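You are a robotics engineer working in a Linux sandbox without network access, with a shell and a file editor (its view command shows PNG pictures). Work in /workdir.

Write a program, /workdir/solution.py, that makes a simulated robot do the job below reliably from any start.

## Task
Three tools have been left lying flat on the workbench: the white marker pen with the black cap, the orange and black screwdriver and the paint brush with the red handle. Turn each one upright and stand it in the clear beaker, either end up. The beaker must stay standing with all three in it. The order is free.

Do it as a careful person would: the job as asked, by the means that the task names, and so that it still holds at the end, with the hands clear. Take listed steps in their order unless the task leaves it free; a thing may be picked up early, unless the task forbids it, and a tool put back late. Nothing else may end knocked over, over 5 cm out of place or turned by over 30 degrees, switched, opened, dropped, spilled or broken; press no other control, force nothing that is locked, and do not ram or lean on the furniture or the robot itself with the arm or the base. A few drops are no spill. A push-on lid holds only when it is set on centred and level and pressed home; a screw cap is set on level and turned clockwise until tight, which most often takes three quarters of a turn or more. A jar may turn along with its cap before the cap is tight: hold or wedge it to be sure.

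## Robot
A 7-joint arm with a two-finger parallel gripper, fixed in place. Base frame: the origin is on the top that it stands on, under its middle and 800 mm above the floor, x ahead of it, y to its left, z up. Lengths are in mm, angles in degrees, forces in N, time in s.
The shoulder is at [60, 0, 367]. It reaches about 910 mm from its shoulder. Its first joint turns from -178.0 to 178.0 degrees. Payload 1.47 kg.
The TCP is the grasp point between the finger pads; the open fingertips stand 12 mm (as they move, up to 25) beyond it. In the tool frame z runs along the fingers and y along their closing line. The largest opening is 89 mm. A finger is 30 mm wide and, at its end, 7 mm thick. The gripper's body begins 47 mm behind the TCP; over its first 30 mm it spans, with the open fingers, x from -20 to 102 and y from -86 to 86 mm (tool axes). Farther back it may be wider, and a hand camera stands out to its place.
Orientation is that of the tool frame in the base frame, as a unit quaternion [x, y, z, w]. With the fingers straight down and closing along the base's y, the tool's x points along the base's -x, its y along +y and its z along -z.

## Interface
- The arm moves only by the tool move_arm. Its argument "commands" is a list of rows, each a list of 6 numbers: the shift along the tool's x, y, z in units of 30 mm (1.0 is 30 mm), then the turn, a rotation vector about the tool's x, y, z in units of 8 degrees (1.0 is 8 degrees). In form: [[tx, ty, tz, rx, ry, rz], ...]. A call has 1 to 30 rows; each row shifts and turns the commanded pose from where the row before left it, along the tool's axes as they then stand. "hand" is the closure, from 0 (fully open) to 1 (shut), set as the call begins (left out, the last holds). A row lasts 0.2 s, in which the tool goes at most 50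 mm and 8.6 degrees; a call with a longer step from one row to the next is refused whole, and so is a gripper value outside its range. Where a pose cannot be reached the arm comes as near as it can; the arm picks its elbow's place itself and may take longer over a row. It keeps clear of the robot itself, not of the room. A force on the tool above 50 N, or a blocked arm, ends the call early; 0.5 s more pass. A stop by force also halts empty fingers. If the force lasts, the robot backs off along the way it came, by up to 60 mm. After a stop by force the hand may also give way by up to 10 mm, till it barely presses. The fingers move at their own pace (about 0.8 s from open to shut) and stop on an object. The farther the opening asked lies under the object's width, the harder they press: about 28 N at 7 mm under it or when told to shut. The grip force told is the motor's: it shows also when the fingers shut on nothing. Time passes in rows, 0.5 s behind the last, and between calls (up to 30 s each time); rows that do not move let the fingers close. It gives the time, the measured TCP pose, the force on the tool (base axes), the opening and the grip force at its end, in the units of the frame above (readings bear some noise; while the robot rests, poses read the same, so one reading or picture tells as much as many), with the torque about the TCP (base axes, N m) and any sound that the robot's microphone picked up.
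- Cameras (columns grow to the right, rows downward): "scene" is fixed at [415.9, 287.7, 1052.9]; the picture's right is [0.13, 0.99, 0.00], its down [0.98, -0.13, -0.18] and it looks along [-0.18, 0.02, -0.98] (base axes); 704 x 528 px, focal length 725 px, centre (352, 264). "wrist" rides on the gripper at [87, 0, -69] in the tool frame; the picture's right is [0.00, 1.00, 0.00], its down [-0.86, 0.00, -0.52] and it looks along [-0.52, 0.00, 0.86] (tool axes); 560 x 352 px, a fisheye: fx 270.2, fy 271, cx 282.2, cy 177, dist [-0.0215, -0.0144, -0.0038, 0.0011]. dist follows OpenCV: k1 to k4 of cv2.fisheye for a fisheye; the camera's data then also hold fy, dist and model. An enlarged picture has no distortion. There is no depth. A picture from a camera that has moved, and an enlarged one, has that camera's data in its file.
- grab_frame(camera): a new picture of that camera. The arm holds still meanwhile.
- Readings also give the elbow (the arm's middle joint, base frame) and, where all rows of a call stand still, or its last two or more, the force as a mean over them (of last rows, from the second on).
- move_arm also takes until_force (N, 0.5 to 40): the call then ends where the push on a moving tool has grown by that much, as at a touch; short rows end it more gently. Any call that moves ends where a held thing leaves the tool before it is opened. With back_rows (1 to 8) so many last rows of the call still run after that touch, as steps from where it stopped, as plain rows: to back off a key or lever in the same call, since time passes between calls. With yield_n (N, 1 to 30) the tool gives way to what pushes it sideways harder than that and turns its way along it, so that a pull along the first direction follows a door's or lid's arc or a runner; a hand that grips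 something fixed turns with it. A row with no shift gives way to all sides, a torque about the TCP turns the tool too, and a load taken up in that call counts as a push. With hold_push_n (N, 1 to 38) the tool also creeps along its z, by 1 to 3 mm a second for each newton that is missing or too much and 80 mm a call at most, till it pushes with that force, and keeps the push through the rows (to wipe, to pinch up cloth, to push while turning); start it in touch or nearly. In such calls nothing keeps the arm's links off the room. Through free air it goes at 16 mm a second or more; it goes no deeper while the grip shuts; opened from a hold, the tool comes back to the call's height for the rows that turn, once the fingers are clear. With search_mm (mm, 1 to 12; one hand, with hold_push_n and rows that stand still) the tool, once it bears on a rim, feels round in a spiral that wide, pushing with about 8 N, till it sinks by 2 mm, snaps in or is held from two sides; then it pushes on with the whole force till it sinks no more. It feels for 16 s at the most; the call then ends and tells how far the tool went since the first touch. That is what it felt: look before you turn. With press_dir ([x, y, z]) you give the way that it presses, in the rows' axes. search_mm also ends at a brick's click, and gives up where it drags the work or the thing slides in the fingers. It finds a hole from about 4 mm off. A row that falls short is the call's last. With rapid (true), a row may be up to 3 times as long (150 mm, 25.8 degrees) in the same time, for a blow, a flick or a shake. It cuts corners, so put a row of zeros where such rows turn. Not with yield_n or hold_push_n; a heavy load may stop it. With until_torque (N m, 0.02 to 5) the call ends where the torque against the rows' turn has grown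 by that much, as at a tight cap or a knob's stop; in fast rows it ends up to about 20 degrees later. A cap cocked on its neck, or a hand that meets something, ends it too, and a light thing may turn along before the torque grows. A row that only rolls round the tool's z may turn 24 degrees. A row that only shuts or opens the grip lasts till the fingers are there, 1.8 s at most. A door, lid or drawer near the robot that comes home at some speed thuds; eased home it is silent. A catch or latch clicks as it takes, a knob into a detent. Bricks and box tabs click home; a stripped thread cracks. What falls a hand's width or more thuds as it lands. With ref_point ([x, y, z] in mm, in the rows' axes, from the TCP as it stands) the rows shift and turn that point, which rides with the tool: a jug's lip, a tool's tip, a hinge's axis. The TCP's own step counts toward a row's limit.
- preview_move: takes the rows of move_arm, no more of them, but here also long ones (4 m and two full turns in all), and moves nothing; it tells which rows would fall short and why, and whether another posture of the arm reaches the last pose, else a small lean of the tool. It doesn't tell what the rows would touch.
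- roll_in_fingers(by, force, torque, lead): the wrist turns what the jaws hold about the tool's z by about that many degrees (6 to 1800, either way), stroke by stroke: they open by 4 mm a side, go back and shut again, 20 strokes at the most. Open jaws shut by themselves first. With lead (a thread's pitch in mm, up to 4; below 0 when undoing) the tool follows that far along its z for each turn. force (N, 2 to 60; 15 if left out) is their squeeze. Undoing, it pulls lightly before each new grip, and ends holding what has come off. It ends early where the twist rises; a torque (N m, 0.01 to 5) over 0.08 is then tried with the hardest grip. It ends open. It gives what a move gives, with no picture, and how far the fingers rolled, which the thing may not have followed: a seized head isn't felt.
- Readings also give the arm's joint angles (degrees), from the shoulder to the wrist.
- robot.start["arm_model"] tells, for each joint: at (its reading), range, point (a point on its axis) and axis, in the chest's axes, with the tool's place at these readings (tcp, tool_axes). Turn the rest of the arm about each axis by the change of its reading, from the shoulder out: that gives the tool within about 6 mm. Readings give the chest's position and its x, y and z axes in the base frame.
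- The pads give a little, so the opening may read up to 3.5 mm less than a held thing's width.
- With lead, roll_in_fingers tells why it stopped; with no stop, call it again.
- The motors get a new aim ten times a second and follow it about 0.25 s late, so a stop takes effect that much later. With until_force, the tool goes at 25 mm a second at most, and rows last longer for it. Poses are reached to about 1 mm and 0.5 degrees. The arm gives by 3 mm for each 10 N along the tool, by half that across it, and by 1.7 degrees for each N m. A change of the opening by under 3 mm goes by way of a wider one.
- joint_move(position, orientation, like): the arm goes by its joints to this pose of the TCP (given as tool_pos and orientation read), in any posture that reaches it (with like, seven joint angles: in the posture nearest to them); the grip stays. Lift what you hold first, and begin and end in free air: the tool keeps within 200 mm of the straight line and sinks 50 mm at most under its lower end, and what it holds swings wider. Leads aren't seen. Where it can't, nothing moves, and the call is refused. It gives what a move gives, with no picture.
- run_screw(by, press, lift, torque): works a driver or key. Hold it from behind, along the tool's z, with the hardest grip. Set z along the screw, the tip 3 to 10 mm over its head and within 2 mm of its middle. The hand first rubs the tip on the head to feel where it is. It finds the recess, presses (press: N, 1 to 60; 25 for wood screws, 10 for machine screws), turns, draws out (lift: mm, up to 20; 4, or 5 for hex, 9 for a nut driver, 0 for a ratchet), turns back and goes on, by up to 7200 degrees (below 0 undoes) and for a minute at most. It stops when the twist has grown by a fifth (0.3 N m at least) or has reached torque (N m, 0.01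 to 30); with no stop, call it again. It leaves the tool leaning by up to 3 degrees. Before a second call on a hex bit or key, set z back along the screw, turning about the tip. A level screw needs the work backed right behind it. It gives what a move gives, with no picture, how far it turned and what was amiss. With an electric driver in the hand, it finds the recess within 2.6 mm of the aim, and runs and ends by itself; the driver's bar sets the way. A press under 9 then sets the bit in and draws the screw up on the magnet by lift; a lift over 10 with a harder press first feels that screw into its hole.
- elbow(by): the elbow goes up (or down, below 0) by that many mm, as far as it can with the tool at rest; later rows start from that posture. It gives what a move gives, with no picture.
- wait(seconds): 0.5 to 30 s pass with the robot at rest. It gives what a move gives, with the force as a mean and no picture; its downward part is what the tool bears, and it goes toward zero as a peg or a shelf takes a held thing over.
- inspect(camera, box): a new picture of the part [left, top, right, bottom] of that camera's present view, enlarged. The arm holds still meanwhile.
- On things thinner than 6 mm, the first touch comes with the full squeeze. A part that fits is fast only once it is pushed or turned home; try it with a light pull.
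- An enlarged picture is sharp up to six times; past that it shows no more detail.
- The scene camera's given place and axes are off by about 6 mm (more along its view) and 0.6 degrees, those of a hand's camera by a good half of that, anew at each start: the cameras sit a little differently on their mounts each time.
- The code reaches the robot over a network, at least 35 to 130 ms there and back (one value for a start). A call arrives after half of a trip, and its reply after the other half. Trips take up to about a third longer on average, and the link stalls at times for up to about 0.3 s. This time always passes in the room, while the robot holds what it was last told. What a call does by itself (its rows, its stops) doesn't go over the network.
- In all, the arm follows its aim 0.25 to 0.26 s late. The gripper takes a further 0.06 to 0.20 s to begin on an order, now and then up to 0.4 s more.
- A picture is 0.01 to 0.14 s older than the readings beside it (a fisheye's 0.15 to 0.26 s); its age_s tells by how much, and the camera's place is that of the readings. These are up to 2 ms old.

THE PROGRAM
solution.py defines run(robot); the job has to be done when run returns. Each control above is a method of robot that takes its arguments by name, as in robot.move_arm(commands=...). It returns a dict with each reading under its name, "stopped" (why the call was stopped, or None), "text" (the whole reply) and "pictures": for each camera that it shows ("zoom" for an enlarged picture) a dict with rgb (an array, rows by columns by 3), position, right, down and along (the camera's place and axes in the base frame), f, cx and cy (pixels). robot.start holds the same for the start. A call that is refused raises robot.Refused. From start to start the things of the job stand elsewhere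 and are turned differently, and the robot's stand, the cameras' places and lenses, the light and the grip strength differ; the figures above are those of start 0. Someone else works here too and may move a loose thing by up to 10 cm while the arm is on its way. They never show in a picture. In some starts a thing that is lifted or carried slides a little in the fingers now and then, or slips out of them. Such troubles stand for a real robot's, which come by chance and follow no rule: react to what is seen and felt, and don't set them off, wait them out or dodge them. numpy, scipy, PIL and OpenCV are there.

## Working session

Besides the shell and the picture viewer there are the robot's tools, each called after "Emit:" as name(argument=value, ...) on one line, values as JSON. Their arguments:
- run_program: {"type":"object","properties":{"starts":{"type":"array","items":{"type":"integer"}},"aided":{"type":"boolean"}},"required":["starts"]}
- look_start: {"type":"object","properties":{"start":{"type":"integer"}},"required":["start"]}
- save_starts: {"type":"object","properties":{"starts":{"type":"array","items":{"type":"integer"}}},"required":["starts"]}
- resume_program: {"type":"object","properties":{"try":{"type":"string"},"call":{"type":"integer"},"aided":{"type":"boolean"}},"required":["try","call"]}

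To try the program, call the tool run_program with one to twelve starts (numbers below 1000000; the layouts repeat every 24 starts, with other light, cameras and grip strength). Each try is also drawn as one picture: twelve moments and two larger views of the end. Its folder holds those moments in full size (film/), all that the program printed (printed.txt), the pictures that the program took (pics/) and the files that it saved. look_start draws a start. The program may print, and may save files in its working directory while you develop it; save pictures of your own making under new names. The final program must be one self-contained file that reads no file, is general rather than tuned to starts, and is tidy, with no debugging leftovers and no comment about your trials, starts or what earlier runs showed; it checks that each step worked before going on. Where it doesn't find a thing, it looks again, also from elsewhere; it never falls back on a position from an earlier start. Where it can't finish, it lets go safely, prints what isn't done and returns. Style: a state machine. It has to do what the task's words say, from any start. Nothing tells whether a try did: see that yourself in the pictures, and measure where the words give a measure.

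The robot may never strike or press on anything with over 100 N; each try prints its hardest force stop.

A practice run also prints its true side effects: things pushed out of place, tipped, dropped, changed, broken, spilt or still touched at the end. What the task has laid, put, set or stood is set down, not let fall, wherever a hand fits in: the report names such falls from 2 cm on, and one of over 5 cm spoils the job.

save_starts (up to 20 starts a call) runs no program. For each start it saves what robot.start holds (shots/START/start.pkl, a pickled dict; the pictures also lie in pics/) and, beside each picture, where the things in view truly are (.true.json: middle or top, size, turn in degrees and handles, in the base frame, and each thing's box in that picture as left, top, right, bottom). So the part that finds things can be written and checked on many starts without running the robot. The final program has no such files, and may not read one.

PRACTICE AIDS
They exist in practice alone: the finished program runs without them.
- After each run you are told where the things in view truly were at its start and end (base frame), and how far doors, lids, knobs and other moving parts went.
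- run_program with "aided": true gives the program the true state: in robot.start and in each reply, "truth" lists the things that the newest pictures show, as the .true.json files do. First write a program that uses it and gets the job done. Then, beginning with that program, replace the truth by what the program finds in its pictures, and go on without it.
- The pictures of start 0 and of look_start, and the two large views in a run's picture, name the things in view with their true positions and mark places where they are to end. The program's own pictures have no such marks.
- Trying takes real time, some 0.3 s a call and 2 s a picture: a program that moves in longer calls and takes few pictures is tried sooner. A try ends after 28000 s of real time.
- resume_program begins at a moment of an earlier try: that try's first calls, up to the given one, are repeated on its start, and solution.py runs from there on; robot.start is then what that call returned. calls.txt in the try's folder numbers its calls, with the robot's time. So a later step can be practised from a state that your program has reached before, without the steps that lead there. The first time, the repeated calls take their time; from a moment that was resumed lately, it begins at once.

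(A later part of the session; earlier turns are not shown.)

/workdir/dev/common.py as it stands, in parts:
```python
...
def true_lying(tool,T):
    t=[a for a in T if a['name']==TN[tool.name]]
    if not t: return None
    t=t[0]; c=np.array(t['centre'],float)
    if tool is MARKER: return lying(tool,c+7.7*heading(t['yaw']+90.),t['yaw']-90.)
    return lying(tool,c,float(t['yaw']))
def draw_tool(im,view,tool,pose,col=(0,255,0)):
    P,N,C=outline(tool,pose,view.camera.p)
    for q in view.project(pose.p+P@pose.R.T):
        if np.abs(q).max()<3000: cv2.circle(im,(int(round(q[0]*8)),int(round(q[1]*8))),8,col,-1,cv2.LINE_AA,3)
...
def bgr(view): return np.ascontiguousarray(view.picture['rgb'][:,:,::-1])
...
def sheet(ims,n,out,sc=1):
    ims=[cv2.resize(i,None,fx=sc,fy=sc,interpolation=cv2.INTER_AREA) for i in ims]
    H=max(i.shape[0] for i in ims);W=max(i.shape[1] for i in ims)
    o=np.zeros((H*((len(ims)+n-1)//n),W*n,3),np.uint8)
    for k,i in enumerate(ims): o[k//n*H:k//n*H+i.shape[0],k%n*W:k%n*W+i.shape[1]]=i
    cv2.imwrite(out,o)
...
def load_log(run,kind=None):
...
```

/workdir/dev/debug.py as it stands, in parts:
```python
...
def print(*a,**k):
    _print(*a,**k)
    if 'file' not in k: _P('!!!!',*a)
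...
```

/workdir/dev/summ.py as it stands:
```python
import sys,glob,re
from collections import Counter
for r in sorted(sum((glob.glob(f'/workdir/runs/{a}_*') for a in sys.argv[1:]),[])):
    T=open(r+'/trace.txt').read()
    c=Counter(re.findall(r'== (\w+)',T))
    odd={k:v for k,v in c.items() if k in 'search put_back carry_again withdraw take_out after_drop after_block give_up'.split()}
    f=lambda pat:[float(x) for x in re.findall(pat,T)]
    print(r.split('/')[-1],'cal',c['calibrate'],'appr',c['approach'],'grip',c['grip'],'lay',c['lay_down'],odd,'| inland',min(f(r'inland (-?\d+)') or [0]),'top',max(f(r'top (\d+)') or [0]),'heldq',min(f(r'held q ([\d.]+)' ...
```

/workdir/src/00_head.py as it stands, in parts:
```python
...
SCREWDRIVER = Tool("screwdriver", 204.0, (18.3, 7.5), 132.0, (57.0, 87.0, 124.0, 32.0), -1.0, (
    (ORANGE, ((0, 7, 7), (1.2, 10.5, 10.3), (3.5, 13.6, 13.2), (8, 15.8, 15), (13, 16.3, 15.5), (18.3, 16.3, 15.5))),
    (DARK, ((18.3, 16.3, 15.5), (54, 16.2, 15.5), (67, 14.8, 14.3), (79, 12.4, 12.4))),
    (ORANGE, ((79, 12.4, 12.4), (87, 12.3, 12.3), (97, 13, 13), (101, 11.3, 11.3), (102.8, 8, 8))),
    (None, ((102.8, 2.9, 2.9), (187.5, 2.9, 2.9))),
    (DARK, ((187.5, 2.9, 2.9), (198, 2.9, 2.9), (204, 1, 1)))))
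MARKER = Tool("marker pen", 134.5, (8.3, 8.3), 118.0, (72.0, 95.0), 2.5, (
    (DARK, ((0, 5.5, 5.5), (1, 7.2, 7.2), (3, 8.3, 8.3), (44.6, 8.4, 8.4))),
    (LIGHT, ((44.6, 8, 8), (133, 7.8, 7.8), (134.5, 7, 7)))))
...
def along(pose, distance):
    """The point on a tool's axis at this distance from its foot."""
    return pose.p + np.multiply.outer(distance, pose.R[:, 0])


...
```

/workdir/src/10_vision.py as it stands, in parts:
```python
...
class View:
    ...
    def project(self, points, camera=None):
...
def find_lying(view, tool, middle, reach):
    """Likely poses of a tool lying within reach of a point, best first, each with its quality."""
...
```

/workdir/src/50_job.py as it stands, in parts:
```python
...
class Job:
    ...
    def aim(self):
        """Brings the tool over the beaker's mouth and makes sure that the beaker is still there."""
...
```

Emit:
run_program(starts=[24,25,26,27,28,29,30,31,32,33,34,35], aided=true)

```text
start 24: the program ran to its end; ended at 276 s after 166 calls; force stops 0; side effects: none; picture: runs/012_start24/film.png
truly, at the start (base frame, mm): marker pen middle [459.0, 375.0, 8.0], turned -135.0 degrees; lab beaker middle [295.0, 404.0, 48.0], turned 62.0 degrees; cross screwdriver middle [187.0, 233.0, 15.0], turned -83.0 degrees; grease brush middle [459.0, 531.0, 8.0], turned -42.0 degrees; housing lid middle [495.0, 212.0, 56.0], turned -132.0 degrees; module housing middle [499.0, 216.0, 26.0], turned -132.0 degrees; housing lid middle [576.0, 138.0, 56.0], turned -140.0 degrees; marker cap middle [498.0, 339.0, 8.0], turned -135.0 degrees; clip jaw middle [432.0, 93.0, 13.0], turned to -0.0 degrees (shut 0.0, open 20.0); mounting clip middle [361.0, 99.0, 10.0], turned -115.0 degrees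; clip jaw middle [355.0, 86.0, 13.0], turned to -0.0 degrees (shut 0.0, open 20.0); mounting clip middle [445.0, 92.0, 10.0], turned 175.0 degrees; module housing middle [580.0, 141.0, 26.0], turned -140.0 degrees; mounting clip middle [421.0, 18.0, 10.0], turned -60.0 degrees; clip jaw middle [428.0, 6.0, 13.0], turned to -0.0 degrees (shut 0.0, open 20.0); test card middle [608.0, 332.0, 0.0], turned -131.0 degrees
truly, at the end (base frame, mm): marker pen middle [296.0, 427.0, 79.0], turned -170.0 degrees; lab beaker middle [294.0, 404.0, 48.0], turned 63.0 degrees; cross screwdriver middle [284.0, 408.0, 105.0], turned -12.0 degrees; grease brush middle [316.0, 402.0, 114.0], turned 42.0 degrees
truly, parts that move: clip jaw turns from 0 (shut) to 20 (open) degrees: -0 at the start, -0 to -0 on the way, -0 at the end; clip jaw turns from 0 (shut) to 20 (open) degrees: -0 at the start, -0 to -0 on the way, -0 at the end; clip jaw turns from 0 (shut) to 20 (open) degrees: -0 at the start, -0 to -0 on the way, -0 at the end; parts scale tare button slides from 0 (shut) to 2 (open) mm: -0 at the start, -0 to -0 on the way, -0 at the end; clip jaw turns from 0 (shut) to 20 (open) degrees: -0 at the start, -0 to -0 on the way, -0 at the end
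{'survey': 6, 'choose': 6, 'calibrate': 1, 'approach': 4, 'grip': 4, 'lay_down': 1, 'let_go': 1, 'carry': 3, 'aim': 3, 'insert': 3, 'release': 3, 'draw_back': 3, 'check': 3, 'finish': 1, 'report': 1} 166 calls

start 25: the program ran to its end; ended at 243 s after 143 calls; force stops 0; side effects: none; picture: runs/012_start25/film.png
truly, at the start (base frame, mm): marker pen middle [494.0, 411.0, 8.0], turned -135.0 degrees; lab beaker middle [378.0, 334.0, 48.0], turned 74.0 degrees; cross screwdriver middle [242.0, 260.0, 15.0], turned 140.0 degrees; grease brush middle [529.0, 594.0, 8.0], turned -73.0 degrees; housing lid middle [530.0, 247.0, 56.0], turned -132.0 degrees; clip jaw middle [390.0, 122.0, 13.0], turned to -0.0 degrees (shut 0.0, open 20.0); mounting clip middle [396.0, 134.0, 10.0], turned -115.0 degrees; module housing middle [534.0, 251.0, 26.0], turned -132.0 degrees; clip jaw middle [467.0, 129.0, 13.0], turned to -0.0 degrees (shut 0.0, open 20.0); housing lid middle [611.0, 173.0, 56.0], turned -140.0 degrees; mounting clip middle [481.0, 127.0, 10.0], turned 175.0 degrees; marker cap middle [533.0, 374.0, 8.0], turned -135.0 degrees; spacer middle [378.0, 46.0, 8.0], turned -95.0 degrees; mounting clip middle [456.0, 53.0, 10.0], turned -60.0 degrees; clip jaw middle [463.0, 41.0, 13.0], turned to -0.0 degrees (shut 0.0, open 20.0)
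truly, at the end (base frame, mm): marker pen middle [398.0, 346.0, 79.0], turned -64.0 degrees; lab beaker middle [379.0, 333.0, 48.0], turned 72.0 degrees; cross screwdriver middle [387.0, 327.0, 105.0], turned 127.0 degrees; grease brush middle [364.0, 339.0, 114.0], turned -16.0 degrees
truly, parts that move: clip jaw turns from 0 (shut) to 20 (open) degrees: -0 at the start, -0 to -0 on the way, -0 at the end; clip jaw turns from 0 (shut) to 20 (open) degrees: -0 at the start, -0 to -0 on the way, -0 at the end; clip jaw turns from 0 (shut) to 20 (open) degrees: -0 at the start, -0 to -0 on the way, -0 at the end; parts scale tare button slides from 0 (shut) to 2 (open) mm: -0 at the start, -0 to -0 on the way, -0 at the end; clip jaw turns from 0 (shut) to 20 (open) degrees: -0 at the start, -0 to -0 on the way, -0 at the end
{'survey': 5, 'choose': 5, 'calibrate': 1, 'approach': 3, 'grip': 3, 'carry': 3, 'aim': 3, 'insert': 3, 'release': 3, 'draw_back': 3, 'check': 3, 'finish': 1, 'report': 1} 143 calls

start 26: the program ran to its end; ended at 386 s after 212 calls; force stops 0; side effects: none; picture: runs/012_start26/film.png
truly, at the start (base frame, mm): marker pen middle [423.0, 340.0, 8.0], turned -135.0 degrees; lab beaker middle [274.0, 141.0, 48.0], turned 66.0 degrees; cross screwdriver middle [210.0, 286.0, 15.0], turned 35.0 degrees; grease brush middle [559.0, 524.0, 8.0], turned 80.0 degrees; housing lid middle [459.0, 176.0, 56.0], turned -132.0 degrees; marker cap middle [462.0, 304.0, 8.0], turned -135.0 degrees; module housing middle [463.0, 180.0, 26.0], turned -132.0 degrees; test card middle [573.0, 297.0, 0.0], turned -131.0 degrees; housing lid middle [540.0, 103.0, 56.0], turned -140.0 degrees; parts scale tare button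 middle [636.0, 411.0, 19.0], slid to -0.0 (shut 0.0, open 2.0); module housing middle [544.0, 106.0, 26.0], turned -140.0 degrees; rubber stamp middle [675.0, 230.0, 39.0], turned -125.0 degrees; clip jaw middle [396.0, 58.0, 13.0], turned to -0.0 degrees (shut 0.0, open 20.0); mounting clip middle [410.0, 57.0, 10.0], turned 175.0 degrees; mounting clip middle [325.0, 64.0, 10.0], turned -115.0 degrees; clip jaw middle [319.0, 51.0, 13.0], turned to -0.0 degrees (shut 0.0, open 20.0)
truly, at the end (base frame, mm): marker pen middle [267.0, 120.0, 79.0], turned 176.0 degrees; lab beaker middle [274.0, 140.0, 48.0], turned 66.0 degrees; cross screwdriver middle [262.0, 142.0, 106.0], turned -6.0 degrees; grease brush middle [277.0, 144.0, 114.0], turned -151.0 degrees
truly, parts that move: parts scale tare button slides from 0 (shut) to 2 (open) mm: -0 at the start, -0 to -0 on the way, -0 at the end; clip jaw turns from 0 (shut) to 20 (open) degrees: -0 at the start, -0 to -0 on the way, -0 at the end; clip jaw turns from 0 (shut) to 20 (open) degrees: -0 at the start, -0 to -0 on the way, -0 at the end; clip jaw turns from 0 (shut) to 20 (open) degrees: -0 at the start, -0 to -0 on the way, -0 at the end; clip jaw turns from 0 (shut) to 20 (open) degrees: -0 at the start, -0 to -0 on the way, -0 at the end
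The paint brush has slipped out of the fingers.
{'survey': 9, 'search': 2, 'choose': 9, 'calibrate': 1, 'approach': 7, 'grip': 5, 'carry': 3, 'aim': 3, 'insert': 3, 'release': 3, 'draw_back': 3, 'check': 5, 'let_go': 1, 'lay_down': 1, 'after_drop': 1, 'finish': 1, 'report': 1} 212 calls

start 27: the program ran to its end; ended at 295 s after 168 calls; force stops 0; side effects: none; picture: runs/012_start27/film.png
truly, at the start (base frame, mm): marker pen middle [494.0, 411.0, 8.0], turned -135.0 degrees; lab beaker middle [375.0, 500.0, 48.0], turned -146.0 degrees; cross screwdriver middle [185.0, 274.0, 15.0], turned 15.0 degrees; grease brush middle [505.0, 503.0, 8.0], turned -45.0 degrees; clip jaw middle [390.0, 122.0, 13.0], turned to -0.0 degrees (shut 0.0, open 20.0); mounting clip middle [396.0, 134.0, 10.0], turned -115.0 degrees; spacer middle [378.0, 46.0, 8.0], turned -95.0 degrees; clip jaw middle [467.0, 129.0, 13.0], turned to -0.0 degrees (shut 0.0, open 20.0); housing lid middle [530.0, 247.0, 56.0], turned -132.0 degrees; mounting clip middle [456.0, 53.0, 10.0], turned -60.0 degrees; spacer middle [293.0, 11.0, 8.0], turned -135.0 degrees; clip jaw middle [463.0, 41.0, 13.0], turned to -0.0 degrees (shut 0.0, open 20.0); mounting clip middle [481.0, 127.0, 10.0], turned 175.0 degrees; housing lid middle [611.0, 173.0, 56.0], turned -140.0 degrees; module housing middle [534.0, 251.0, 26.0], turned -132.0 degrees; reject bin middle [431.0, -106.0, 33.0], turned -138.0 degrees
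truly, at the end (base frame, mm): marker pen middle [386.0, 518.0, 79.0], turned 156.0 degrees; lab beaker middle [374.0, 501.0, 48.0], turned -146.0 degrees; cross screwdriver middle [366.0, 510.0, 105.0], turned -51.0 degrees; grease brush middle [378.0, 475.0, 114.0], turned -74.0 degrees
truly, parts that move: clip jaw turns from 0 (shut) to 20 (open) degrees: -0 at the start, -0 to -0 on the way, -0 at the end; clip jaw turns from 0 (shut) to 20 (open) degrees: -0 at the start, -0 to -0 on the way, -0 at the end; clip jaw turns from 0 (shut) to 20 (open) degrees: -0 at the start, -0 to -0 on the way, -0 at the end; parts scale tare button slides from 0 (shut) to 2 (open) mm: -0 at the start, -0 to -0 on the way, -0 at the end; clip jaw turns from 0 (shut) to 20 (open) degrees: -0 at the start, -0 to -0 on the way, -0 at the end
{'survey': 6, 'choose': 6, 'calibrate': 1, 'approach': 4, 'grip': 4, 'carry': 3, 'aim': 3, 'insert': 3, 'release': 3, 'draw_back': 3, 'check': 4, 'lay_down': 1, 'let_go': 1, 'finish': 1, 'report': 1} 168 calls

start 28: the program ran to its end; ended at 329 s after 201 calls; force stops 0; side effects: none; picture: runs/012_start28/film.png
truly, at the start (base frame, mm): marker pen middle [340.0, -424.0, 8.0], turned 135.0 degrees; lab beaker middle [199.0, -324.0, 48.0], turned 74.0 degrees; cross screwdriver middle [152.0, -169.0, 15.0], turned 30.0 degrees; grease brush middle [508.0, -441.0, 8.0], turned -143.0 degrees; housing lid middle [176.0, -459.0, 56.0], turned 138.0 degrees; housing lid middle [103.0, -540.0, 56.0], turned 130.0 degrees; clip jaw middle [58.0, -396.0, 13.0], turned to -0.0 degrees (shut 0.0, open 20.0); mounting clip middle [57.0, -410.0, 10.0], turned 85.0 degrees; clip jaw middle [-30.0, -392.0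, 13.0], turned to -0.0 degrees (shut 0.0, open 20.0); module housing middle [180.0, -463.0, 26.0], turned 138.0 degrees; module housing middle [106.0, -544.0, 26.0], turned 130.0 degrees; clip jaw middle [51.0, -319.0, 13.0], turned to -0.0 degrees (shut 0.0, open 20.0); mounting clip middle [-18.0, -385.0, 10.0], turned -150.0 degrees; mounting clip middle [64.0, -325.0, 10.0], turned 155.0 degrees; spacer middle [-58.0, -535.0, 13.0], turned -145.0 degrees; spacer middle [-25.0, -308.0, 8.0], turned 175.0 degrees
truly, at the end (base frame, mm): marker pen middle [219.0, -314.0, 79.0], turned 118.0 degrees; lab beaker middle [198.0, -323.0, 48.0], turned 73.0 degrees; cross screwdriver middle [197.0, -312.0, 105.0], turned -79.0 degrees; grease brush middle [191.0, -347.0, 114.0], turned -106.0 degrees
truly, parts that move: clip jaw turns from 0 (shut) to 20 (open) degrees: -0 at the start, -0 to -0 on the way, -0 at the end; clip jaw turns from 0 (shut) to 20 (open) degrees: -0 at the start, -0 to -0 on the way, -0 at the end; clip jaw turns from 0 (shut) to 20 (open) degrees: -0 at the start, -0 to -0 on the way, -0 at the end; parts scale tare button slides from 0 (shut) to 2 (open) mm: -0 at the start, -0 to -0 on the way, -0 at the end; clip jaw turns from 0 (shut) to 20 (open) degrees: -0 at the start, -0 to -0 on the way, -0 at the end
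{'survey': 7, 'choose': 6, 'calibrate': 1, 'approach': 4, 'grip': 4, 'carry': 6, 'aim': 6, 'carry_again': 3, 'put_back': 1, 'lay_down': 1, 'let_go': 1, 'insert': 3, 'release': 3, 'draw_back': 3, 'check': 4, 'finish': 1, 'report': 1} 201 calls

start 29: the program ran to its end; ended at 313 s after 190 calls; force stops 0; side effects: none; picture: runs/012_start29/film.png
truly, at the start (base frame, mm): marker pen middle [459.0, 376.0, 8.0], turned -135.0 degrees; lab beaker middle [235.0, 363.0, 48.0], turned 66.0 degrees; cross screwdriver middle [247.0, 248.0, 15.0], turned -135.0 degrees; grease brush middle [511.0, 578.0, 8.0], turned -34.0 degrees
truly, at the end (base frame, mm): marker pen middle [245.0, 316.0, 79.0], turned -144.0 degrees; lab beaker middle [234.0, 333.0, 48.0], turned 64.0 degrees; cross screwdriver middle [226.0, 326.0, 106.0], turned 49.0 degrees; grease brush middle [251.0, 328.0, 109.0], turned -50.0 degrees
truly, parts that move: clip jaw turns from 0 (shut) to 20 (open) degrees: -0 at the start, -0 to -0 on the way, -0 at the end; clip jaw turns from 0 (shut) to 20 (open) degrees: -0 at the start, -0 to -0 on the way, -0 at the end; clip jaw turns from 0 (shut) to 20 (open) degrees: -0 at the start, -0 to -0 on the way, -0 at the end; parts scale tare button slides from 0 (shut) to 2 (open) mm: -0 at the start, -0 to -0 on the way, -0 at the end; clip jaw turns from 0 (shut) to 20 (open) degrees: -0 at the start, -0 to -0 on the way, -0 at the end
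{'survey': 7, 'choose': 7, 'calibrate': 1, 'approach': 5, 'grip': 5, 'lay_down': 2, 'let_go': 2, 'carry': 3, 'aim': 3, 'insert': 3, 'release': 3, 'draw_back': 3, 'check': 4, 'finish': 1, 'report': 1} 190 calls

start 30: the program ran to its end; ended at 370 s after 215 calls; force stops 0; side effects: none; picture: runs/012_start30/film.png
truly, at the start (base frame, mm): marker pen middle [459.0, 376.0, 8.0], turned -135.0 degrees; lab beaker middle [357.0, 444.0, 48.0], turned -20.0 degrees; cross screwdriver middle [231.0, 302.0, 15.0], turned -160.0 degrees; grease brush middle [535.0, 518.0, 8.0], turned -142.0 degrees; housing lid middle [495.0, 212.0, 56.0], turned -132.0 degrees; clip jaw middle [355.0, 87.0, 13.0], turned to -0.0 degrees (shut 0.0, open 20.0); clip jaw middle [432.0, 93.0, 13.0], turned to -0.0 degrees (shut 0.0, open 20.0); mounting clip middle [361.0, 99.0, 10.0], turned -115.0 degrees; clip jaw middle [428.0, 6.0, 13.0], turned to -0.0 degrees (shut 0.0, open 20.0); mounting clip middle [421.0, 18.0, 10.0], turned -60.0 degrees; mounting clip middle [445.0, 92.0, 10.0], turned 175.0 degrees; spacer middle [343.0, 11.0, 8.0], turned -95.0 degrees; housing lid middle [576.0, 138.0, 56.0], turned -140.0 degrees; module housing middle [498.0, 216.0, 26.0], turned -132.0 degrees; spacer middle [258.0, -25.0, 8.0], turned -135.0 degrees; spacer tray middle [523.0, -42.0, 7.0], turned -131.0 degrees
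truly, at the end (base frame, mm): marker pen middle [341.0, 431.0, 79.0], turned 131.0 degrees; lab beaker middle [356.0, 445.0, 48.0], turned -20.0 degrees; cross screwdriver middle [349.0, 451.0, 105.0], turned -47.0 degrees; grease brush middle [377.0, 444.0, 114.0], turned 162.0 degrees
truly, parts that move: clip jaw turns from 0 (shut) to 20 (open) degrees: -0 at the start, -0 to -0 on the way, -0 at the end; clip jaw turns from 0 (shut) to 20 (open) degrees: -0 at the start, -0 to -0 on the way, -0 at the end; clip jaw turns from 0 (shut) to 20 (open) degrees: -0 at the start, -0 to -0 on the way, -0 at the end; parts scale tare button slides from 0 (shut) to 2 (open) mm: -0 at the start, -0 to -0 on the way, -0 at the end; clip jaw turns from 0 (shut) to 20 (open) degrees: -0 at the start, -0 to -0 on the way, -0 at the end
{'survey': 8, 'choose': 8, 'calibrate': 1, 'approach': 6, 'grip': 6, 'lay_down': 3, 'let_go': 3, 'carry': 3, 'aim': 3, 'insert': 3, 'release': 3, 'draw_back': 3, 'check': 5, 'finish': 1, 'report': 1} 215 calls

start 31: the program ran to its end; ended at 340 s after 199 calls; force stops 0; side effects: none; picture: runs/012_start31/film.png
truly, at the start (base frame, mm): marker pen middle [494.0, 411.0, 8.0], turned -135.0 degrees; lab beaker middle [391.0, 306.0, 48.0], turned -156.0 degrees; cross screwdriver middle [222.0, 290.0, 15.0], turned -126.0 degrees; grease brush middle [546.0, 618.0, 8.0], turned 70.0 degrees; clip jaw middle [463.0, 41.0, 13.0], turned to -0.0 degrees (shut 0.0, open 20.0); clip jaw middle [467.0, 129.0, 13.0], turned to -0.0 degrees (shut 0.0, open 20.0); mounting clip middle [456.0, 53.0, 10.0], turned -60.0 degrees; housing lid middle [611.0, 173.0, 56.0], turned -140.0 degrees; mounting clip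 middle [481.0, 127.0, 10.0], turned 175.0 degrees; clip jaw middle [390.0, 122.0, 13.0], turned to -0.0 degrees (shut 0.0, open 20.0); spacer middle [378.0, 46.0, 8.0], turned -95.0 degrees; housing lid middle [530.0, 247.0, 56.0], turned -132.0 degrees; mounting clip middle [396.0, 134.0, 10.0], turned -115.0 degrees; spacer tray middle [559.0, -7.0, 7.0], turned -131.0 degrees; spacer middle [576.0, -22.0, 13.0], turned -15.0 degrees; spacer middle [546.0, -57.0, 13.0], turned 25.0 degrees
truly, at the end (base frame, mm): marker pen middle [411.0, 311.0, 79.0], turned -80.0 degrees; lab beaker middle [391.0, 306.0, 48.0], turned -157.0 degrees; cross screwdriver middle [395.0, 296.0, 105.0], turned 122.0 degrees; grease brush middle [374.0, 313.0, 114.0], turned -26.0 degrees
truly, parts that move: clip jaw turns from 0 (shut) to 20 (open) degrees: -0 at the start, -0 to -0 on the way, -0 at the end; clip jaw turns from 0 (shut) to 20 (open) degrees: -0 at the start, -0 to -0 on the way, -0 at the end; clip jaw turns from 0 (shut) to 20 (open) degrees: -0 at the start, -0 to -0 on the way, -0 at the end; parts scale tare button slides from 0 (shut) to 2 (open) mm: -0 at the start, -0 to -0 on the way, -0 at the end; clip jaw turns from 0 (shut) to 20 (open) degrees: -0 at the start, -0 to -0 on the way, -0 at the end
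{'survey': 8, 'choose': 8, 'calibrate': 1, 'approach': 6, 'grip': 5, 'lay_down': 2, 'let_go': 2, 'carry': 3, 'aim': 3, 'insert': 3, 'release': 3, 'draw_back': 3, 'check': 4, 'finish': 1, 'report': 1} 199 calls

start 32: the program ran to its end; ended at 285 s after 165 calls; force stops 0; side effects: none; picture: runs/012_start32/film.png
truly, at the start (base frame, mm): marker pen middle [540.0, -59.0, 8.0], turned 180.0 degrees; lab beaker middle [405.0, -40.0, 48.0], turned 36.0 degrees; cross screwdriver middle [230.0, 40.0, 15.0], turned -86.0 degrees; grease brush middle [633.0, -35.0, 8.0], turned 83.0 degrees; housing lid middle [449.0, -200.0, 56.0], turned -177.0 degrees; marker cap middle [541.0, -112.0, 8.0], turned -180.0 degrees; module housing middle [455.0, -200.0, 26.0], turned -177.0 degrees; mounting clip middle [275.0, -185.0, 10.0], turned -160.0 degrees; clip jaw middle [262.0, -190.0, 13.0], turned to -0.0 degrees (shut 0.0, open 20.0)
truly, at the end (base frame, mm): marker pen middle [384.0, -45.0, 79.0], turned 116.0 degrees; lab beaker middle [404.0, -40.0, 48.0], turned 36.0 degrees; cross screwdriver middle [400.0, -28.0, 105.0], turned -49.0 degrees; grease brush middle [421.0, -46.0, 114.0], turned 150.0 degrees
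truly, parts that move: clip jaw turns from 0 (shut) to 20 (open) degrees: -0 at the start, -0 to -0 on the way, -0 at the end; clip jaw turns from 0 (shut) to 20 (open) degrees: -0 at the start, -0 to -0 on the way, -0 at the end; clip jaw turns from 0 (shut) to 20 (open) degrees: -0 at the start, -0 to -0 on the way, -0 at the end; parts scale tare button slides from 0 (shut) to 2 (open) mm: -0 at the start, -0 to -0 on the way, -0 at the end; clip jaw turns from 0 (shut) to 20 (open) degrees: -0 at the start, -0 to -0 on the way, -0 at the end
{'survey': 6, 'choose': 6, 'calibrate': 1, 'approach': 4, 'grip': 4, 'lay_down': 1, 'let_go': 1, 'carry': 3, 'aim': 3, 'insert': 3, 'release': 3, 'draw_back': 3, 'check': 3, 'finish': 1, 'report': 1} 165 calls

start 33: the program ran to its end; ended at 377 s after 218 calls; force stops 0; side effects: none; picture: runs/012_start33/film.png
truly, at the start (base frame, mm): marker pen middle [494.0, 411.0, 8.0], turned -135.0 degrees; lab beaker middle [373.0, 414.0, 48.0], turned 146.0 degrees; cross screwdriver middle [276.0, 263.0, 15.0], turned -124.0 degrees; grease brush middle [460.0, 576.0, 8.0], turned -155.0 degrees; clip jaw middle [390.0, 122.0, 13.0], turned to -0.0 degrees (shut 0.0, open 20.0); mounting clip middle [396.0, 134.0, 10.0], turned -115.0 degrees; clip jaw middle [467.0, 129.0, 13.0], turned to -0.0 degrees (shut 0.0, open 20.0); spacer middle [378.0, 46.0, 8.0], turned -95.0 degrees; clip jaw middle [463.0, 41.0, 13.0], turned to -0.0 degrees (shut 0.0, open 20.0); mounting clip middle [456.0, 53.0, 10.0], turned -60.0 degrees; housing lid middle [530.0, 247.0, 56.0], turned -132.0 degrees; mounting clip middle [481.0, 127.0, 10.0], turned 175.0 degrees; spacer middle [293.0, 11.0, 8.0], turned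 -135.0 degrees; housing lid middle [611.0, 173.0, 56.0], turned -140.0 degrees; reject bin middle [431.0, -106.0, 33.0], turned -138.0 degrees; module housing middle [534.0, 251.0, 26.0], turned -132.0 degrees
truly, at the end (base frame, mm): marker pen middle [354.0, 401.0, 79.0], turned 140.0 degrees; lab beaker middle [371.0, 415.0, 48.0], turned 146.0 degrees; cross screwdriver middle [362.0, 421.0, 105.0], turned -44.0 degrees; grease brush middle [390.0, 421.0, 114.0], turned 79.0 degrees
truly, parts that move: clip jaw turns from 0 (shut) to 20 (open) degrees: -0 at the start, -0 to -0 on the way, -0 at the end; clip jaw turns from 0 (shut) to 20 (open) degrees: -0 at the start, -0 to -0 on the way, -0 at the end; clip jaw turns from 0 (shut) to 20 (open) degrees: -0 at the start, -0 to -0 on the way, -0 at the end; parts scale tare button slides from 0 (shut) to 2 (open) mm: -0 at the start, -0 to -0 on the way, -0 at the end; clip jaw turns from 0 (shut) to 20 (open) degrees: -0 at the start, -0 to -0 on the way, -0 at the end
{'survey': 8, 'choose': 8, 'calibrate': 1, 'approach': 6, 'grip': 6, 'lay_down': 3, 'let_go': 3, 'carry': 3, 'aim': 3, 'insert': 3, 'release': 3, 'draw_back': 3, 'check': 5, 'finish': 1, 'report': 1} 218 calls

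start 34: the program ran to its end; ended at 272 s after 154 calls; force stops 0; side effects: none; picture: runs/012_start34/film.png
truly, at the start (base frame, mm): marker pen middle [459.0, 376.0, 8.0], turned -135.0 degrees; lab beaker middle [333.0, 435.0, 48.0], turned -55.0 degrees; cross screwdriver middle [208.0, 199.0, 15.0], turned -58.0 degrees; grease brush middle [518.0, 525.0, 8.0], turned 158.0 degrees; housing lid middle [495.0, 212.0, 56.0], turned -132.0 degrees; marker cap middle [497.0, 339.0, 8.0], turned -135.0 degrees; module housing middle [498.0, 216.0, 26.0], turned -132.0 degrees; housing lid middle [576.0, 138.0, 56.0], turned -140.0 degrees; test card middle [608.0, 332.0, 0.0], turned -131.0 degrees
truly, at the end (base frame, mm): marker pen middle [296.0, 397.0, 79.0], turned -159.0 degrees; lab beaker middle [295.0, 377.0, 48.0], turned -56.0 degrees; cross screwdriver middle [283.0, 380.0, 106.0], turned 6.0 degrees; grease brush middle [300.0, 371.0, 113.0], turned 135.0 degrees; marker cap middle [304.0, 393.0, 27.0], turned -159.0 degrees
truly, parts that move: parts scale tare button slides from 0 (shut) to 2 (open) mm: -0 at the start, -0 to -0 on the way, -0 at the end; clip jaw turns from 0 (shut) to 20 (open) degrees: -0 at the start, -0 to -0 on the way, -0 at the end; clip jaw turns from 0 (shut) to 20 (open) degrees: -0 at the start, -0 to -0 on the way, -0 at the end; clip jaw turns from 0 (shut) to 20 (open) degrees: -0 at the start, -0 to -0 on the way, -0 at the end; clip jaw turns from 0 (shut) to 20 (open) degrees: -0 at the start, -0 to -0 on the way, -0 at the end
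{'survey': 6, 'choose': 6, 'calibrate': 2, 'approach': 3, 'grip': 3, 'carry': 3, 'aim': 3, 'insert': 3, 'release': 3, 'draw_back': 3, 'check': 3, 'finish': 1, 'report': 1} 154 calls

start 35: the program ran to its end; ended at 282 s after 164 calls; force stops 0; side effects: none; picture: runs/012_start35/film.png
truly, at the start (base frame, mm): marker pen middle [423.0, 340.0, 8.0], turned -135.0 degrees; lab beaker middle [280.0, 404.0, 48.0], turned 90.0 degrees; cross screwdriver middle [213.0, 274.0, 15.0], turned -70.0 degrees; grease brush middle [481.0, 496.0, 8.0], turned -35.0 degrees; housing lid middle [540.0, 103.0, 56.0], turned -140.0 degrees; housing lid middle [459.0, 176.0, 56.0], turned -132.0 degrees; clip jaw middle [396.0, 58.0, 13.0], turned to -0.0 degrees (shut 0.0, open 20.0); module housing middle [544.0, 106.0, 26.0], turned -140.0 degrees; mounting clip middle [410.0, 57.0, 10.0], turned 175.0 degrees; module housing middle [463.0, 180.0, 26.0], turned -132.0 degrees; clip jaw middle [392.0, -30.0, 13.0], turned to -0.0 degrees (shut 0.0, open 20.0); mounting clip middle [385.0, -18.0, 10.0], turned -60.0 degrees; spacer middle [535.0, -58.0, 13.0], turned -55.0 degrees; clip jaw middle [319.0, 51.0, 13.0], turned to -0.0 degrees (shut 0.0, open 20.0); mounting clip middle [325.0, 64.0, 10.0], turned -115.0 degrees; spacer tray middle [488.0, -78.0, 7.0], turned -131.0 degrees
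truly, at the end (base frame, mm): marker pen middle [268.0, 387.0, 79.0], turned -175.0 degrees; lab beaker middle [280.0, 404.0, 48.0], turned 90.0 degrees; cross screwdriver middle [268.0, 410.0, 105.0], turned -20.0 degrees; grease brush middle [296.0, 409.0, 114.0], turned -179.0 degrees
truly, parts that move: clip jaw turns from 0 (shut) to 20 (open) degrees: -0 at the start, -0 to -0 on the way, -0 at the end; clip jaw turns from 0 (shut) to 20 (open) degrees: -0 at the start, -0 to -0 on the way, -0 at the end; clip jaw turns from 0 (shut) to 20 (open) degrees: -0 at the start, -0 to -0 on the way, -0 at the end; parts scale tare button slides from 0 (shut) to 2 (open) mm: -0 at the start, -0 to -0 on the way, -0 at the end; clip jaw turns from 0 (shut) to 20 (open) degrees: -0 at the start, -0 to -0 on the way, -0 at the end
{'survey': 6, 'choose': 6, 'calibrate': 1, 'approach': 4, 'grip': 4, 'carry': 3, 'aim': 3, 'insert': 3, 'release': 3, 'draw_back': 3, 'check': 4, 'lay_down': 1, 'let_go': 1, 'finish': 1, 'report': 1} 164 calls
```

```bash
cd /workdir && python dev/summ.py 012; echo; head -22 runs/012_start26/trace.txt | cut -c1-170; echo ...; grep -nE "None|approach|!!!!|let_go|stop" runs/012_start26/trace.txt | tail -22 | cut -c1-170; echo; grep -E "beaker|== (aim|carry|put)" runs/012_start28/trace.txt | sed -n '1,45p' | cut -c1-150; echo; grep -E "beaker|calibrated" runs/012_start29/trace.txt | head -8 | cut -c1-150
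```

```text
012_start24 cal 1 appr 4 grip 4 lay 1 {} | inland 76.0 top 254.0 heldq 0.75 standq 0.6 room [4.3] None: 0 0
012_start25 cal 1 appr 3 grip 3 lay 0 {} | inland 74.0 top 263.0 heldq 0.72 standq 0.66 room [3.7] None: 1 0
012_start26 cal 1 appr 7 grip 5 lay 1 {'search': 2, 'after_drop': 1} | inland 24.0 top 254.0 heldq 0.6 standq 0.54 room [4.1] None: 3 9
012_start27 cal 1 appr 4 grip 4 lay 1 {} | inland 57.0 top 254.0 heldq 0.77 standq 0.58 room [4.2] None: 1 0
012_start28 cal 1 appr 4 grip 4 lay 1 {'carry_again': 3, 'put_back': 1} | inland 79.0 top 259.0 heldq 0.75 standq 0.23 room [3.5] None: 3 1
012_start29 cal 1 appr 5 grip 5 lay 2 {} | inland 62.0 top 223.0 heldq 0.73 standq 0.69 room [4.1] None: 1 0
012_start30 cal 1 appr 6 grip 6 lay 3 {} | inland 110.0 top 223.0 heldq 0.73 standq 0.63 room [4.0] None: 0 0
012_start31 cal 1 appr 6 grip 5 lay 2 {} | inland 36.0 top 223.0 heldq 0.73 standq 0.65 room [4.2] None: 1 1
012_start32 cal 1 appr 4 grip 4 lay 1 {} | inland 72.0 top 263.0 heldq 0.79 standq 0.49 room [4.4] None: 0 0
012_start33 cal 1 appr 6 grip 6 lay 3 {} | inland 41.0 top 239.0 heldq 0.71 standq 0.62 room [3.3] None: 0 0
012_start34 cal 2 appr 3 grip 3 lay 0 {} | inland 119.0 top 255.0 heldq 0.82 standq 0.66 room [4.4] None: 1 0
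012_start35 cal 1 appr 4 grip 4 lay 1 {} | inland 83.0 top 254.0 heldq 0.82 standq 0.67 room [4.5] None: 1 0

    0 #0 == survey  
      beaker [275.3 149.7] q 0.57/5 last 0.22 err [0.5 6.9]
      lying screwdriver None q 0.42/3 last 0.42 
      lying marker pen None q 0.61/72 last 0.11 
      lying paint brush (array([533.1, 420. ]), 81) q 0.82/4 last 0.24 err [-7.2  8.5  0.5] tilt 0.0 (true 0)
    4 #2 == survey  
      beaker None q 0.28/6 last 0.27 
      lying screwdriver None q 0.18/2 last 0.18 
      lying marker pen None q 0.55/72 last 0.16 
      lying paint brush (array([533. , 419.9]), 81) q 0.83/1 last 0.83 err [-7.2  8.4  0.5] tilt 0.0 (true 0)
   12 #4 == search  
      beaker [274.7 143.3] q 0.73/5 last 0.12 err [-0.1  0.5]
      lying screwdriver (array([124.1, 228.6]), 34) q 0.84/4 last 0.31 err [-0.1  1.2 -2.5] tilt -3.0 (true 0)
      lying marker pen (array([477.8, 288.4]), 135) q 0.88/72 last 0.18 err [1.4 1.8 0.3] tilt 0.0 (true 0)
   20 #7 == choose  
   20 #7 == calibrate  
      beaker [275.6 142.6] q 0.96/6 last 0.96 err [ 0.8 -0.2]
      beaker [275.6 144.8] q 0.76/6 last 0.75 err [0.8 2. ]
      beaker [273.6 142.8] q 0.96/6 last 0.95 err [-1.2  0. ]
      calibrated [274.6 142.7   0. ] (array([ 0.7, -0.2,  2.7]), [-0.22, 0.02, 0.29]) err [-0.3 -0.1]
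      beaker [275.4 149.8] q 0.58/6 last 0.58 err [0.6 7. ]
   46 #20 == survey  
...
8:      lying screwdriver None q 0.18/2 last 0.18 
9:      lying marker pen None q 0.55/72 last 0.16 
24:      lying screwdriver None q 0.16/2 last 0.16 
25:      lying marker pen None q 0.62/73 last 0.12 
29:      lying screwdriver None q 0.27/2 last 0.17 
30:      lying marker pen None q 0.55/72 last 0.20 
36:   59 #27 == approach screwdriver ((132.0, 42, -8, False), '')
54:      [stop] #58 move_arm stopped in row 13: the force on the tool changed by as much  F [-0.5, -0.3, 0.9] z 140.2 w 6.1
57:      beaker None q 0.26/6 last 0.26 
66:  133 #70 == approach marker pen ((118.0, 42, 0, False), '')
84:      [stop] #100 move_arm stopped in row 13: the force on the tool changed by as much  F [0.5, -0.3, 1.5] z 132.3 w 16.8
96:  206 #113 == approach paint brush ((147.0, 12, 0, True), 'RELAY')
100:  212 #116 == approach paint brush ((147.0, 12, 0, True), 'RELAY')
102:      lying paint brush None q 0.00/1 last 0.00 
104:  226 #126 == let_go paint brush 
115:  251 #139 == approach paint brush ((147.0, 0, 0, False), 'RELAY')
119:  258 #142 == approach paint brush ((147.0, 0, 0, False), 'RELAY')
125:      [stop] #157 move_arm stopped in row 20: the held thing left the tool; the commanded pose is now the measured one F [0.1, -0.6, -0.9] z 102.5 w 0.0
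126:!!!! The paint brush has slipped out of the fingers.
138:  311 #169 == approach paint brush ((147.0, 42, 0, False), '')
156:      [stop] #198 move_arm stopped in row 13: the force on the tool changed by as much  F [-0.2, 0.1, 0.3] z 162.5 w 50.5
159:      beaker None q 0.27/6 last 0.07 

      beaker [ 206.1 -325.8] q 0.69/5 last 0.18 err [ 6.6 -3.7]
      beaker [ 197.3 -322.2] q 0.96/6 last 0.96 err [-2.2 -0.1]
      beaker [ 199.2 -325.9] q 0.66/6 last 0.65 err [-0.4 -3.8]
      beaker [ 199.9 -322.7] q 0.95/6 last 0.95 err [ 0.4 -0.6]
      beaker [ 206.1 -325.8] q 0.69/6 last 0.69 err [ 6.6 -3.7]
      beaker [ 198.5 -322.8] q 0.69/6 last 0.69 err [-1.  -0.7]
   49 #31 == carry screwdriver 
      beaker [ 199.4 -323.1] q 0.67/6 last 0.67 err [-0.2 -1. ]
   57 #34 == aim screwdriver line [-0. -0. -0. -0.] rest [-14.6   6.  -14.6   6. ]
      beaker None q 0.33/6 last 0.00 
   61 #37 == carry_again screwdriver 
   61 #37 == carry screwdriver 
      beaker [ 199.  -323.1] q 0.66/6 last 0.65 err [-0.5 -1. ]
   64 #40 == aim screwdriver line [-0. -0. -0. -0.] rest [-14.6   6.  -14.6   6. ]
      beaker None q 0.32/6 last 0.00 
   67 #43 == carry_again screwdriver 
   67 #43 == carry screwdriver 
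      beaker [ 198.9 -322.7] q 0.65/6 last 0.65 err [-0.6 -0.6]
   70 #46 == aim screwdriver line [-0. -0. -0. -0.] rest [-14.6   6.  -14.6   6. ]
      beaker None q 0.31/6 last 0.00 
   74 #49 == carry_again screwdriver 
   74 #49 == put_back screwdriver 
      beaker [ 198.6 -322.8] q 0.69/6 last 0.69 err [-1.  -0.7]
  111 #73 == carry screwdriver 
      beaker [ 198.  -323.2] q 0.69/6 last 0.69 err [-1.6 -1.2]
  118 #76 == aim screwdriver line [ 0.3  0.2 -0.1 -0.1] rest [-4.1 15.3 -4.1 15.3]
      beaker [ 197.7 -320.3] q 0.59/6 last 0.59 err [-1.8  1.8]
      beaker [ 198.6 -323.3] q 0.56/6 last 0.56 err [-1.  -1.2]
      beaker [ 197.5 -321.2] q 0.58/6 last 0.58 err [-1.1 -0.2]
      beaker [ 197.7 -321.8] q 0.71/6 last 0.71 err [-0.9 -0.7]
      beaker [ 198.5 -321.6] q 0.73/6 last 0.73 err [-0.1 -0.5]
  177 #116 == carry marker pen 
      beaker [ 197.7 -321.7] q 0.70/6 last 0.70 err [-0.9 -0.7]
  184 #119 == aim marker pen line [  1.5 -17.1   1.5 -16.8] rest [19.1 -9.7 21.   4.1]
      beaker [ 198.  -321.8] q 0.55/6 last 0.55 err [-0.6 -0.7]
      beaker [ 197.4 -321.5] q 0.45/6 last 0.45 err [-1.2 -0.4]
      beaker [ 197.6 -321.4] q 0.69/6 last 0.69 err [-1.  -0.3]
      beaker [ 197.9 -321.8] q 0.67/6 last 0.67 err [-0.7 -0.7]
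      beaker [ 198.3 -322.1] q 0.71/6 last 0.71 err [-0.3 -1. ]
  244 #158 == carry paint brush 
      beaker [ 197.2 -322.4] q 0.63/6 last 0.63 err [-1.4 -1.3]
  252 #161 == aim paint brush line [ -5.4 -16.   -5.8 -15.6] rest [ -5.4 -16.   -5.8 -15.6]
      beaker [ 197.6 -321.8] q 0.70/6 last 0.70 err [-0.9 -0.7]
      beaker [ 198.  -321.6] q 0.65/6 last 0.65 err [-0.6 -0.5]
      beaker [ 195.7 -323.3] q 0.44/6 last 0.41 err [-2.9 -2.2]

      beaker [237.4 363.1] q 0.62/5 last 0.16 err [ 1.6 -1.7]
      beaker [235.  368.8] q 0.96/6 last 0.96 err [-0.8  3.9]
      beaker [230.5 365.7] q 0.72/6 last 0.72 err [-5.3  0.9]
      beaker [233.8 359.8] q 0.96/6 last 0.96 err [-2.1 -5. ]
      calibrated [234.4 364.3   0. ] (array([ 3.6, -1.8,  2.2]), [-0.12, 0.14, -0.14]) err [-1.4 -0.5]
      beaker [237.4 363.1] q 0.62/6 last 0.62 err [ 1.5 -1.7]
      beaker [234.4 364.3] q 0.62/6 last 0.62 err [-1.4 -0.5]
      beaker [235.9 335.6] q 0.73/6 last 0.15 err [-1.  -0.2]
```

```bash
cd /workdir && cat dev/t_pics.py; cat > /tmp/v.py <<'EOF'
exec(open('/workdir/dev/common.py').read())
L=load_log('runs/012_start28','beaker'); a=[e for e in L if e['result'] is None][0]['views'][0]
S=load_log('runs/012_start26','lying'); 
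ims=[bgr(S[0]['views'][0]),bgr(S[3]['views'][0]),bgr(a)]
e=[e for e in S if e['result'] is None and e['views'][0].rgb.shape[1]!=704 and e['tool']=='paint brush'][0]; ims.append(bgr(e['views'][0]))
sheet(ims,2,'dev/t.png',0.9)
EOF
python /tmp/v.py; sed -n 96,124p runs/012_start26/trace.txt | cut -c1-170
```

```text
# usage: t_pics.py run:kind:i,j,k ...   draws logged fits
exec(open('/workdir/dev/common.py').read())
ims=[]
for a in sys.argv[1:]:
    run,kind,idx=a.split(':'); L=[e for e in load_log('runs/'+run,kind) if e['views'][0].rgb.shape[1]!=704]
    for i in idx.split(','):
        e=L[int(i)]
        for v in e['views']:
            im=bgr(v)
            if 'tool' in e:
                T=TOOL[e['tool']]; off=e.get('beaker',0)
                if e['prior']: draw_tool(im,v,T,shifted(Pose(*e['prior']),off),(255,200,0))
                if e['result']: draw_tool(im,v,T,shifted(Pose(*e['result']),off))
            ims.append(label(im,v.file[5:16]+v.file[-13:-9]))
print(ims[0].shape); sheet(ims,4,'dev/t.png',480/ims[0].shape[0])
  206 #113 == approach paint brush ((147.0, 12, 0, True), 'RELAY')
      lying paint brush (array([537.9, 412.8]), 79) q 0.96/1 last 0.96 err [-0.1  0.8  0.5] tilt 0.0 (true 0)
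  212 #116 == choose paint brush 
      plan paint brush side 30 room 4.0
  212 #116 == approach paint brush ((147.0, 12, 0, True), 'RELAY')
      lying paint brush (array([537.8, 412.9]), 79) q 0.96/1 last 0.96 err [-0.2  1.   0.5] tilt 0.0 (true 0)
      lying paint brush None q 0.00/1 last 0.00 
  222 #123 == grip paint brush 
  226 #126 == let_go paint brush 
  231 #129 == survey paint brush 
      beaker [274.3 142.9] q 0.46/6 last 0.46 err [-0.5  1. ]
      lying paint brush (array([465.1, 410.6]), 88) q 0.82/2 last 0.82 err [-7.5 -0.4  0.5] tilt 0.0 (true 0)
  237 #132 == check paint brush 
      beaker [274.5 141.7] q 0.56/6 last 0.55 err [-0.3 -0.1]
      beaker [274.8 143.4] q 0.71/6 last 0.70 err [0.  1.6]
      standing marker pen q 0.69 foot [ 11.1 -17.1   6.2] mouth [-11.1 -23. ] was [ 11.1 -17.1] [-11.2 -22.8] err [0.2 1.  0.2] tilt 75.3 (true 76)
      standing screwdriver q 0.75 foot [-14.3   0.2   1.1] mouth [-14.7   0.7] was [-14.    0.2] [-14.6   0.8] err [-4.1  0.8  0.1] tilt 89.6 (true 93)
  251 #139 == choose paint brush 
      plan paint brush side 30 room 4.0
  251 #139 == approach paint brush ((147.0, 0, 0, False), 'RELAY')
      lying paint brush (array([469.3, 411.3]), 87) q 0.92/1 last 0.92 err [-0.7  0.2  0.5] tilt 0.0 (true 0)
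  258 #142 == choose paint brush 
      plan paint brush side 30 room 4.0
  258 #142 == approach paint brush ((147.0, 0, 0, False), 'RELAY')
      lying paint brush (array([469.7, 411.4]), 87) q 0.92/1 last 0.92 err [-0.5  0.2  0.5] tilt 0.0 (true 0)
      lying paint brush (array([469.7, 411.5]), 87) q 0.86/1 last 0.86 err [-0.4  0.3  0.5] tilt 0.0 (true 0)
  266 #149 == grip paint brush 
  273 #155 == lay_down paint brush 
      route: top 128 inland 161 turn 293.0
```

View /workdir/dev/t.png

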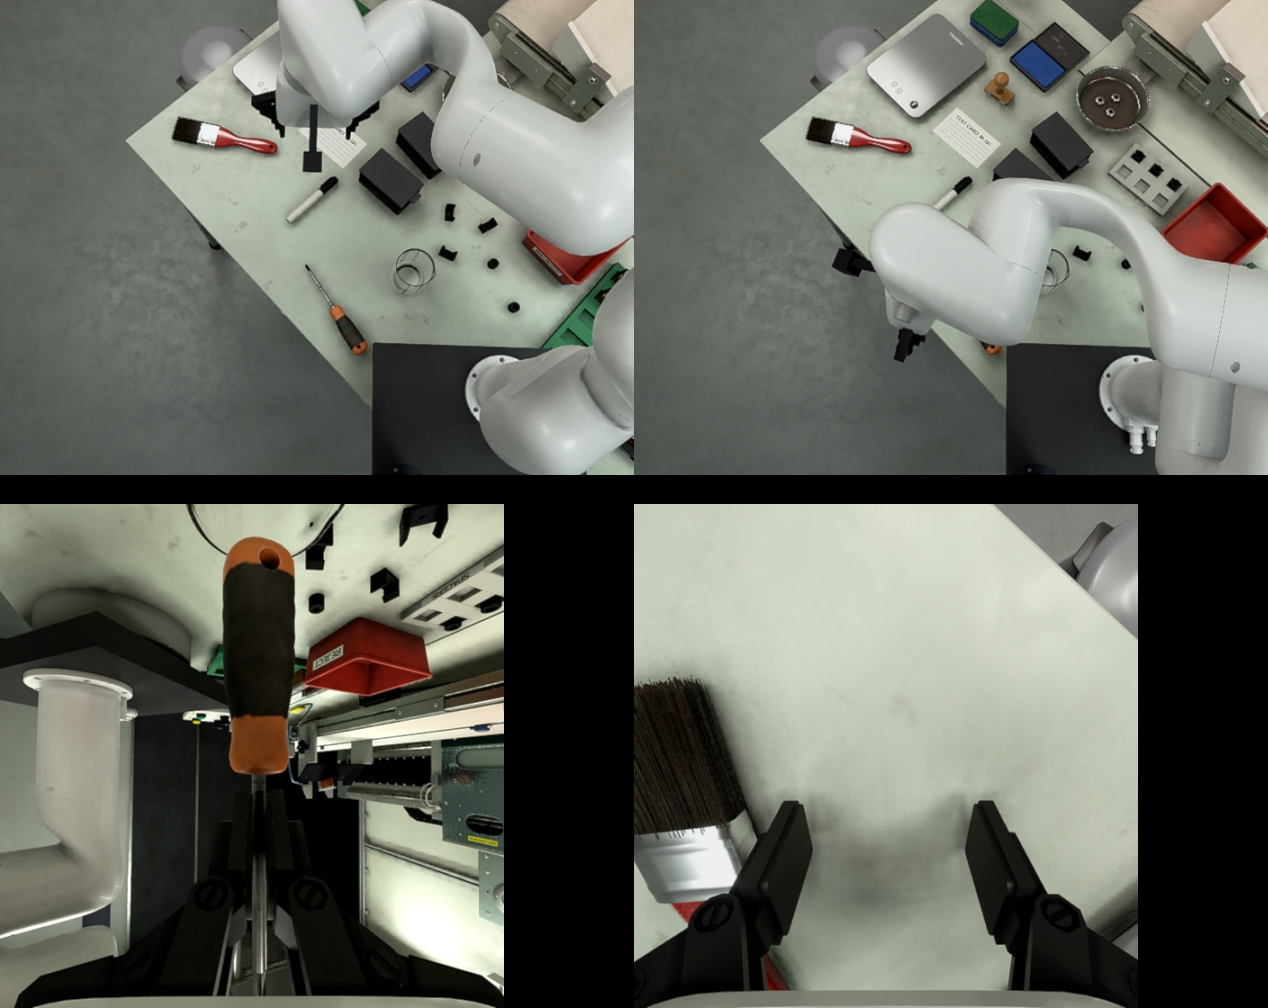

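```bash
cd /workdir && cat > /tmp/v.py <<'EOF'
exec(open('/workdir/dev/common.py').read())
S=load_log('runs/012_start26','lying'); v=S[0]['views'][0]
print({k:x for k,x in v.picture.items() if k not in('rgb','truth')})
ims=[]
for tool in (SCREWDRIVER,MARKER):
    tp=true_lying(tool,v.picture['truth']); c=view_c=v.project(along(tp,tool.length/2)).astype(int)
    F=find_lying(v,tool,v.aim(),500); print(tool.name,[(along(p,tool.length/2),round(q,2)) for p,q in F[:3]],along(tp,tool.length/2))
    im=bgr(v); draw_tool(im,v,tool,F[0][0]); 
    crop=lambda a:cv2.resize(np.ascontiguousarray(a[c[1]-70:c[1]+70,c[0]-70:c[0]+70]),None,fx=3,fy=3,interpolation=cv2.INTER_NEAREST)
    ims+=[crop(bgr(v)),crop(im),crop((v.maps[...,:3][...,::-1]*255).astype(np.uint8))]
sheet(ims,3,'dev/t.png')
s=pickle.load(open('shots/2/start.pkl','rb')); print(s['pictures']['scene']['position'],s['pictures']['scene']['f'])
EOF
python /tmp/v.py; grep approach runs/012_start28/trace.txt | head -3
```

```text
{'position': array([  38.8,  314.1, 1075.9]), 'right': array([ 0.05, -1.  ,  0.  ]), 'down': array([-0.96, -0.05, -0.28]), 'along': array([ 0.28,  0.01, -0.96]), 'f': 626.9, 'cx': 352.0, 'cy': 264.0, 'age_s': 0.039, 'n': 2}
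screwdriver [(array([209.38, 290.61,  13.  ]), 0.8), (array([123.1 , 234.96,  13.02]), 0.49), (array([137.4 , 250.84,  12.87]), 0.23)] [210.  286.   12.9]
marker pen [(array([426.61, 340.96,   8.3 ]), 0.58), (array([427.98, 342.04,   8.3 ]), 0.57), (array([570.35, 348.31,   8.3 ]), np.float64(0.29))] [428.44 334.56   8.3 ]
[ 402.9  295.9 1120.8] 725.3
   30 #16 == approach screwdriver ((132.0, 36, 8, False), '')
   93 #58 == approach screwdriver ((132.0, 42, 0, False), '')
  159 #101 == approach marker pen ((118.0, 42, 0, False), '')
```

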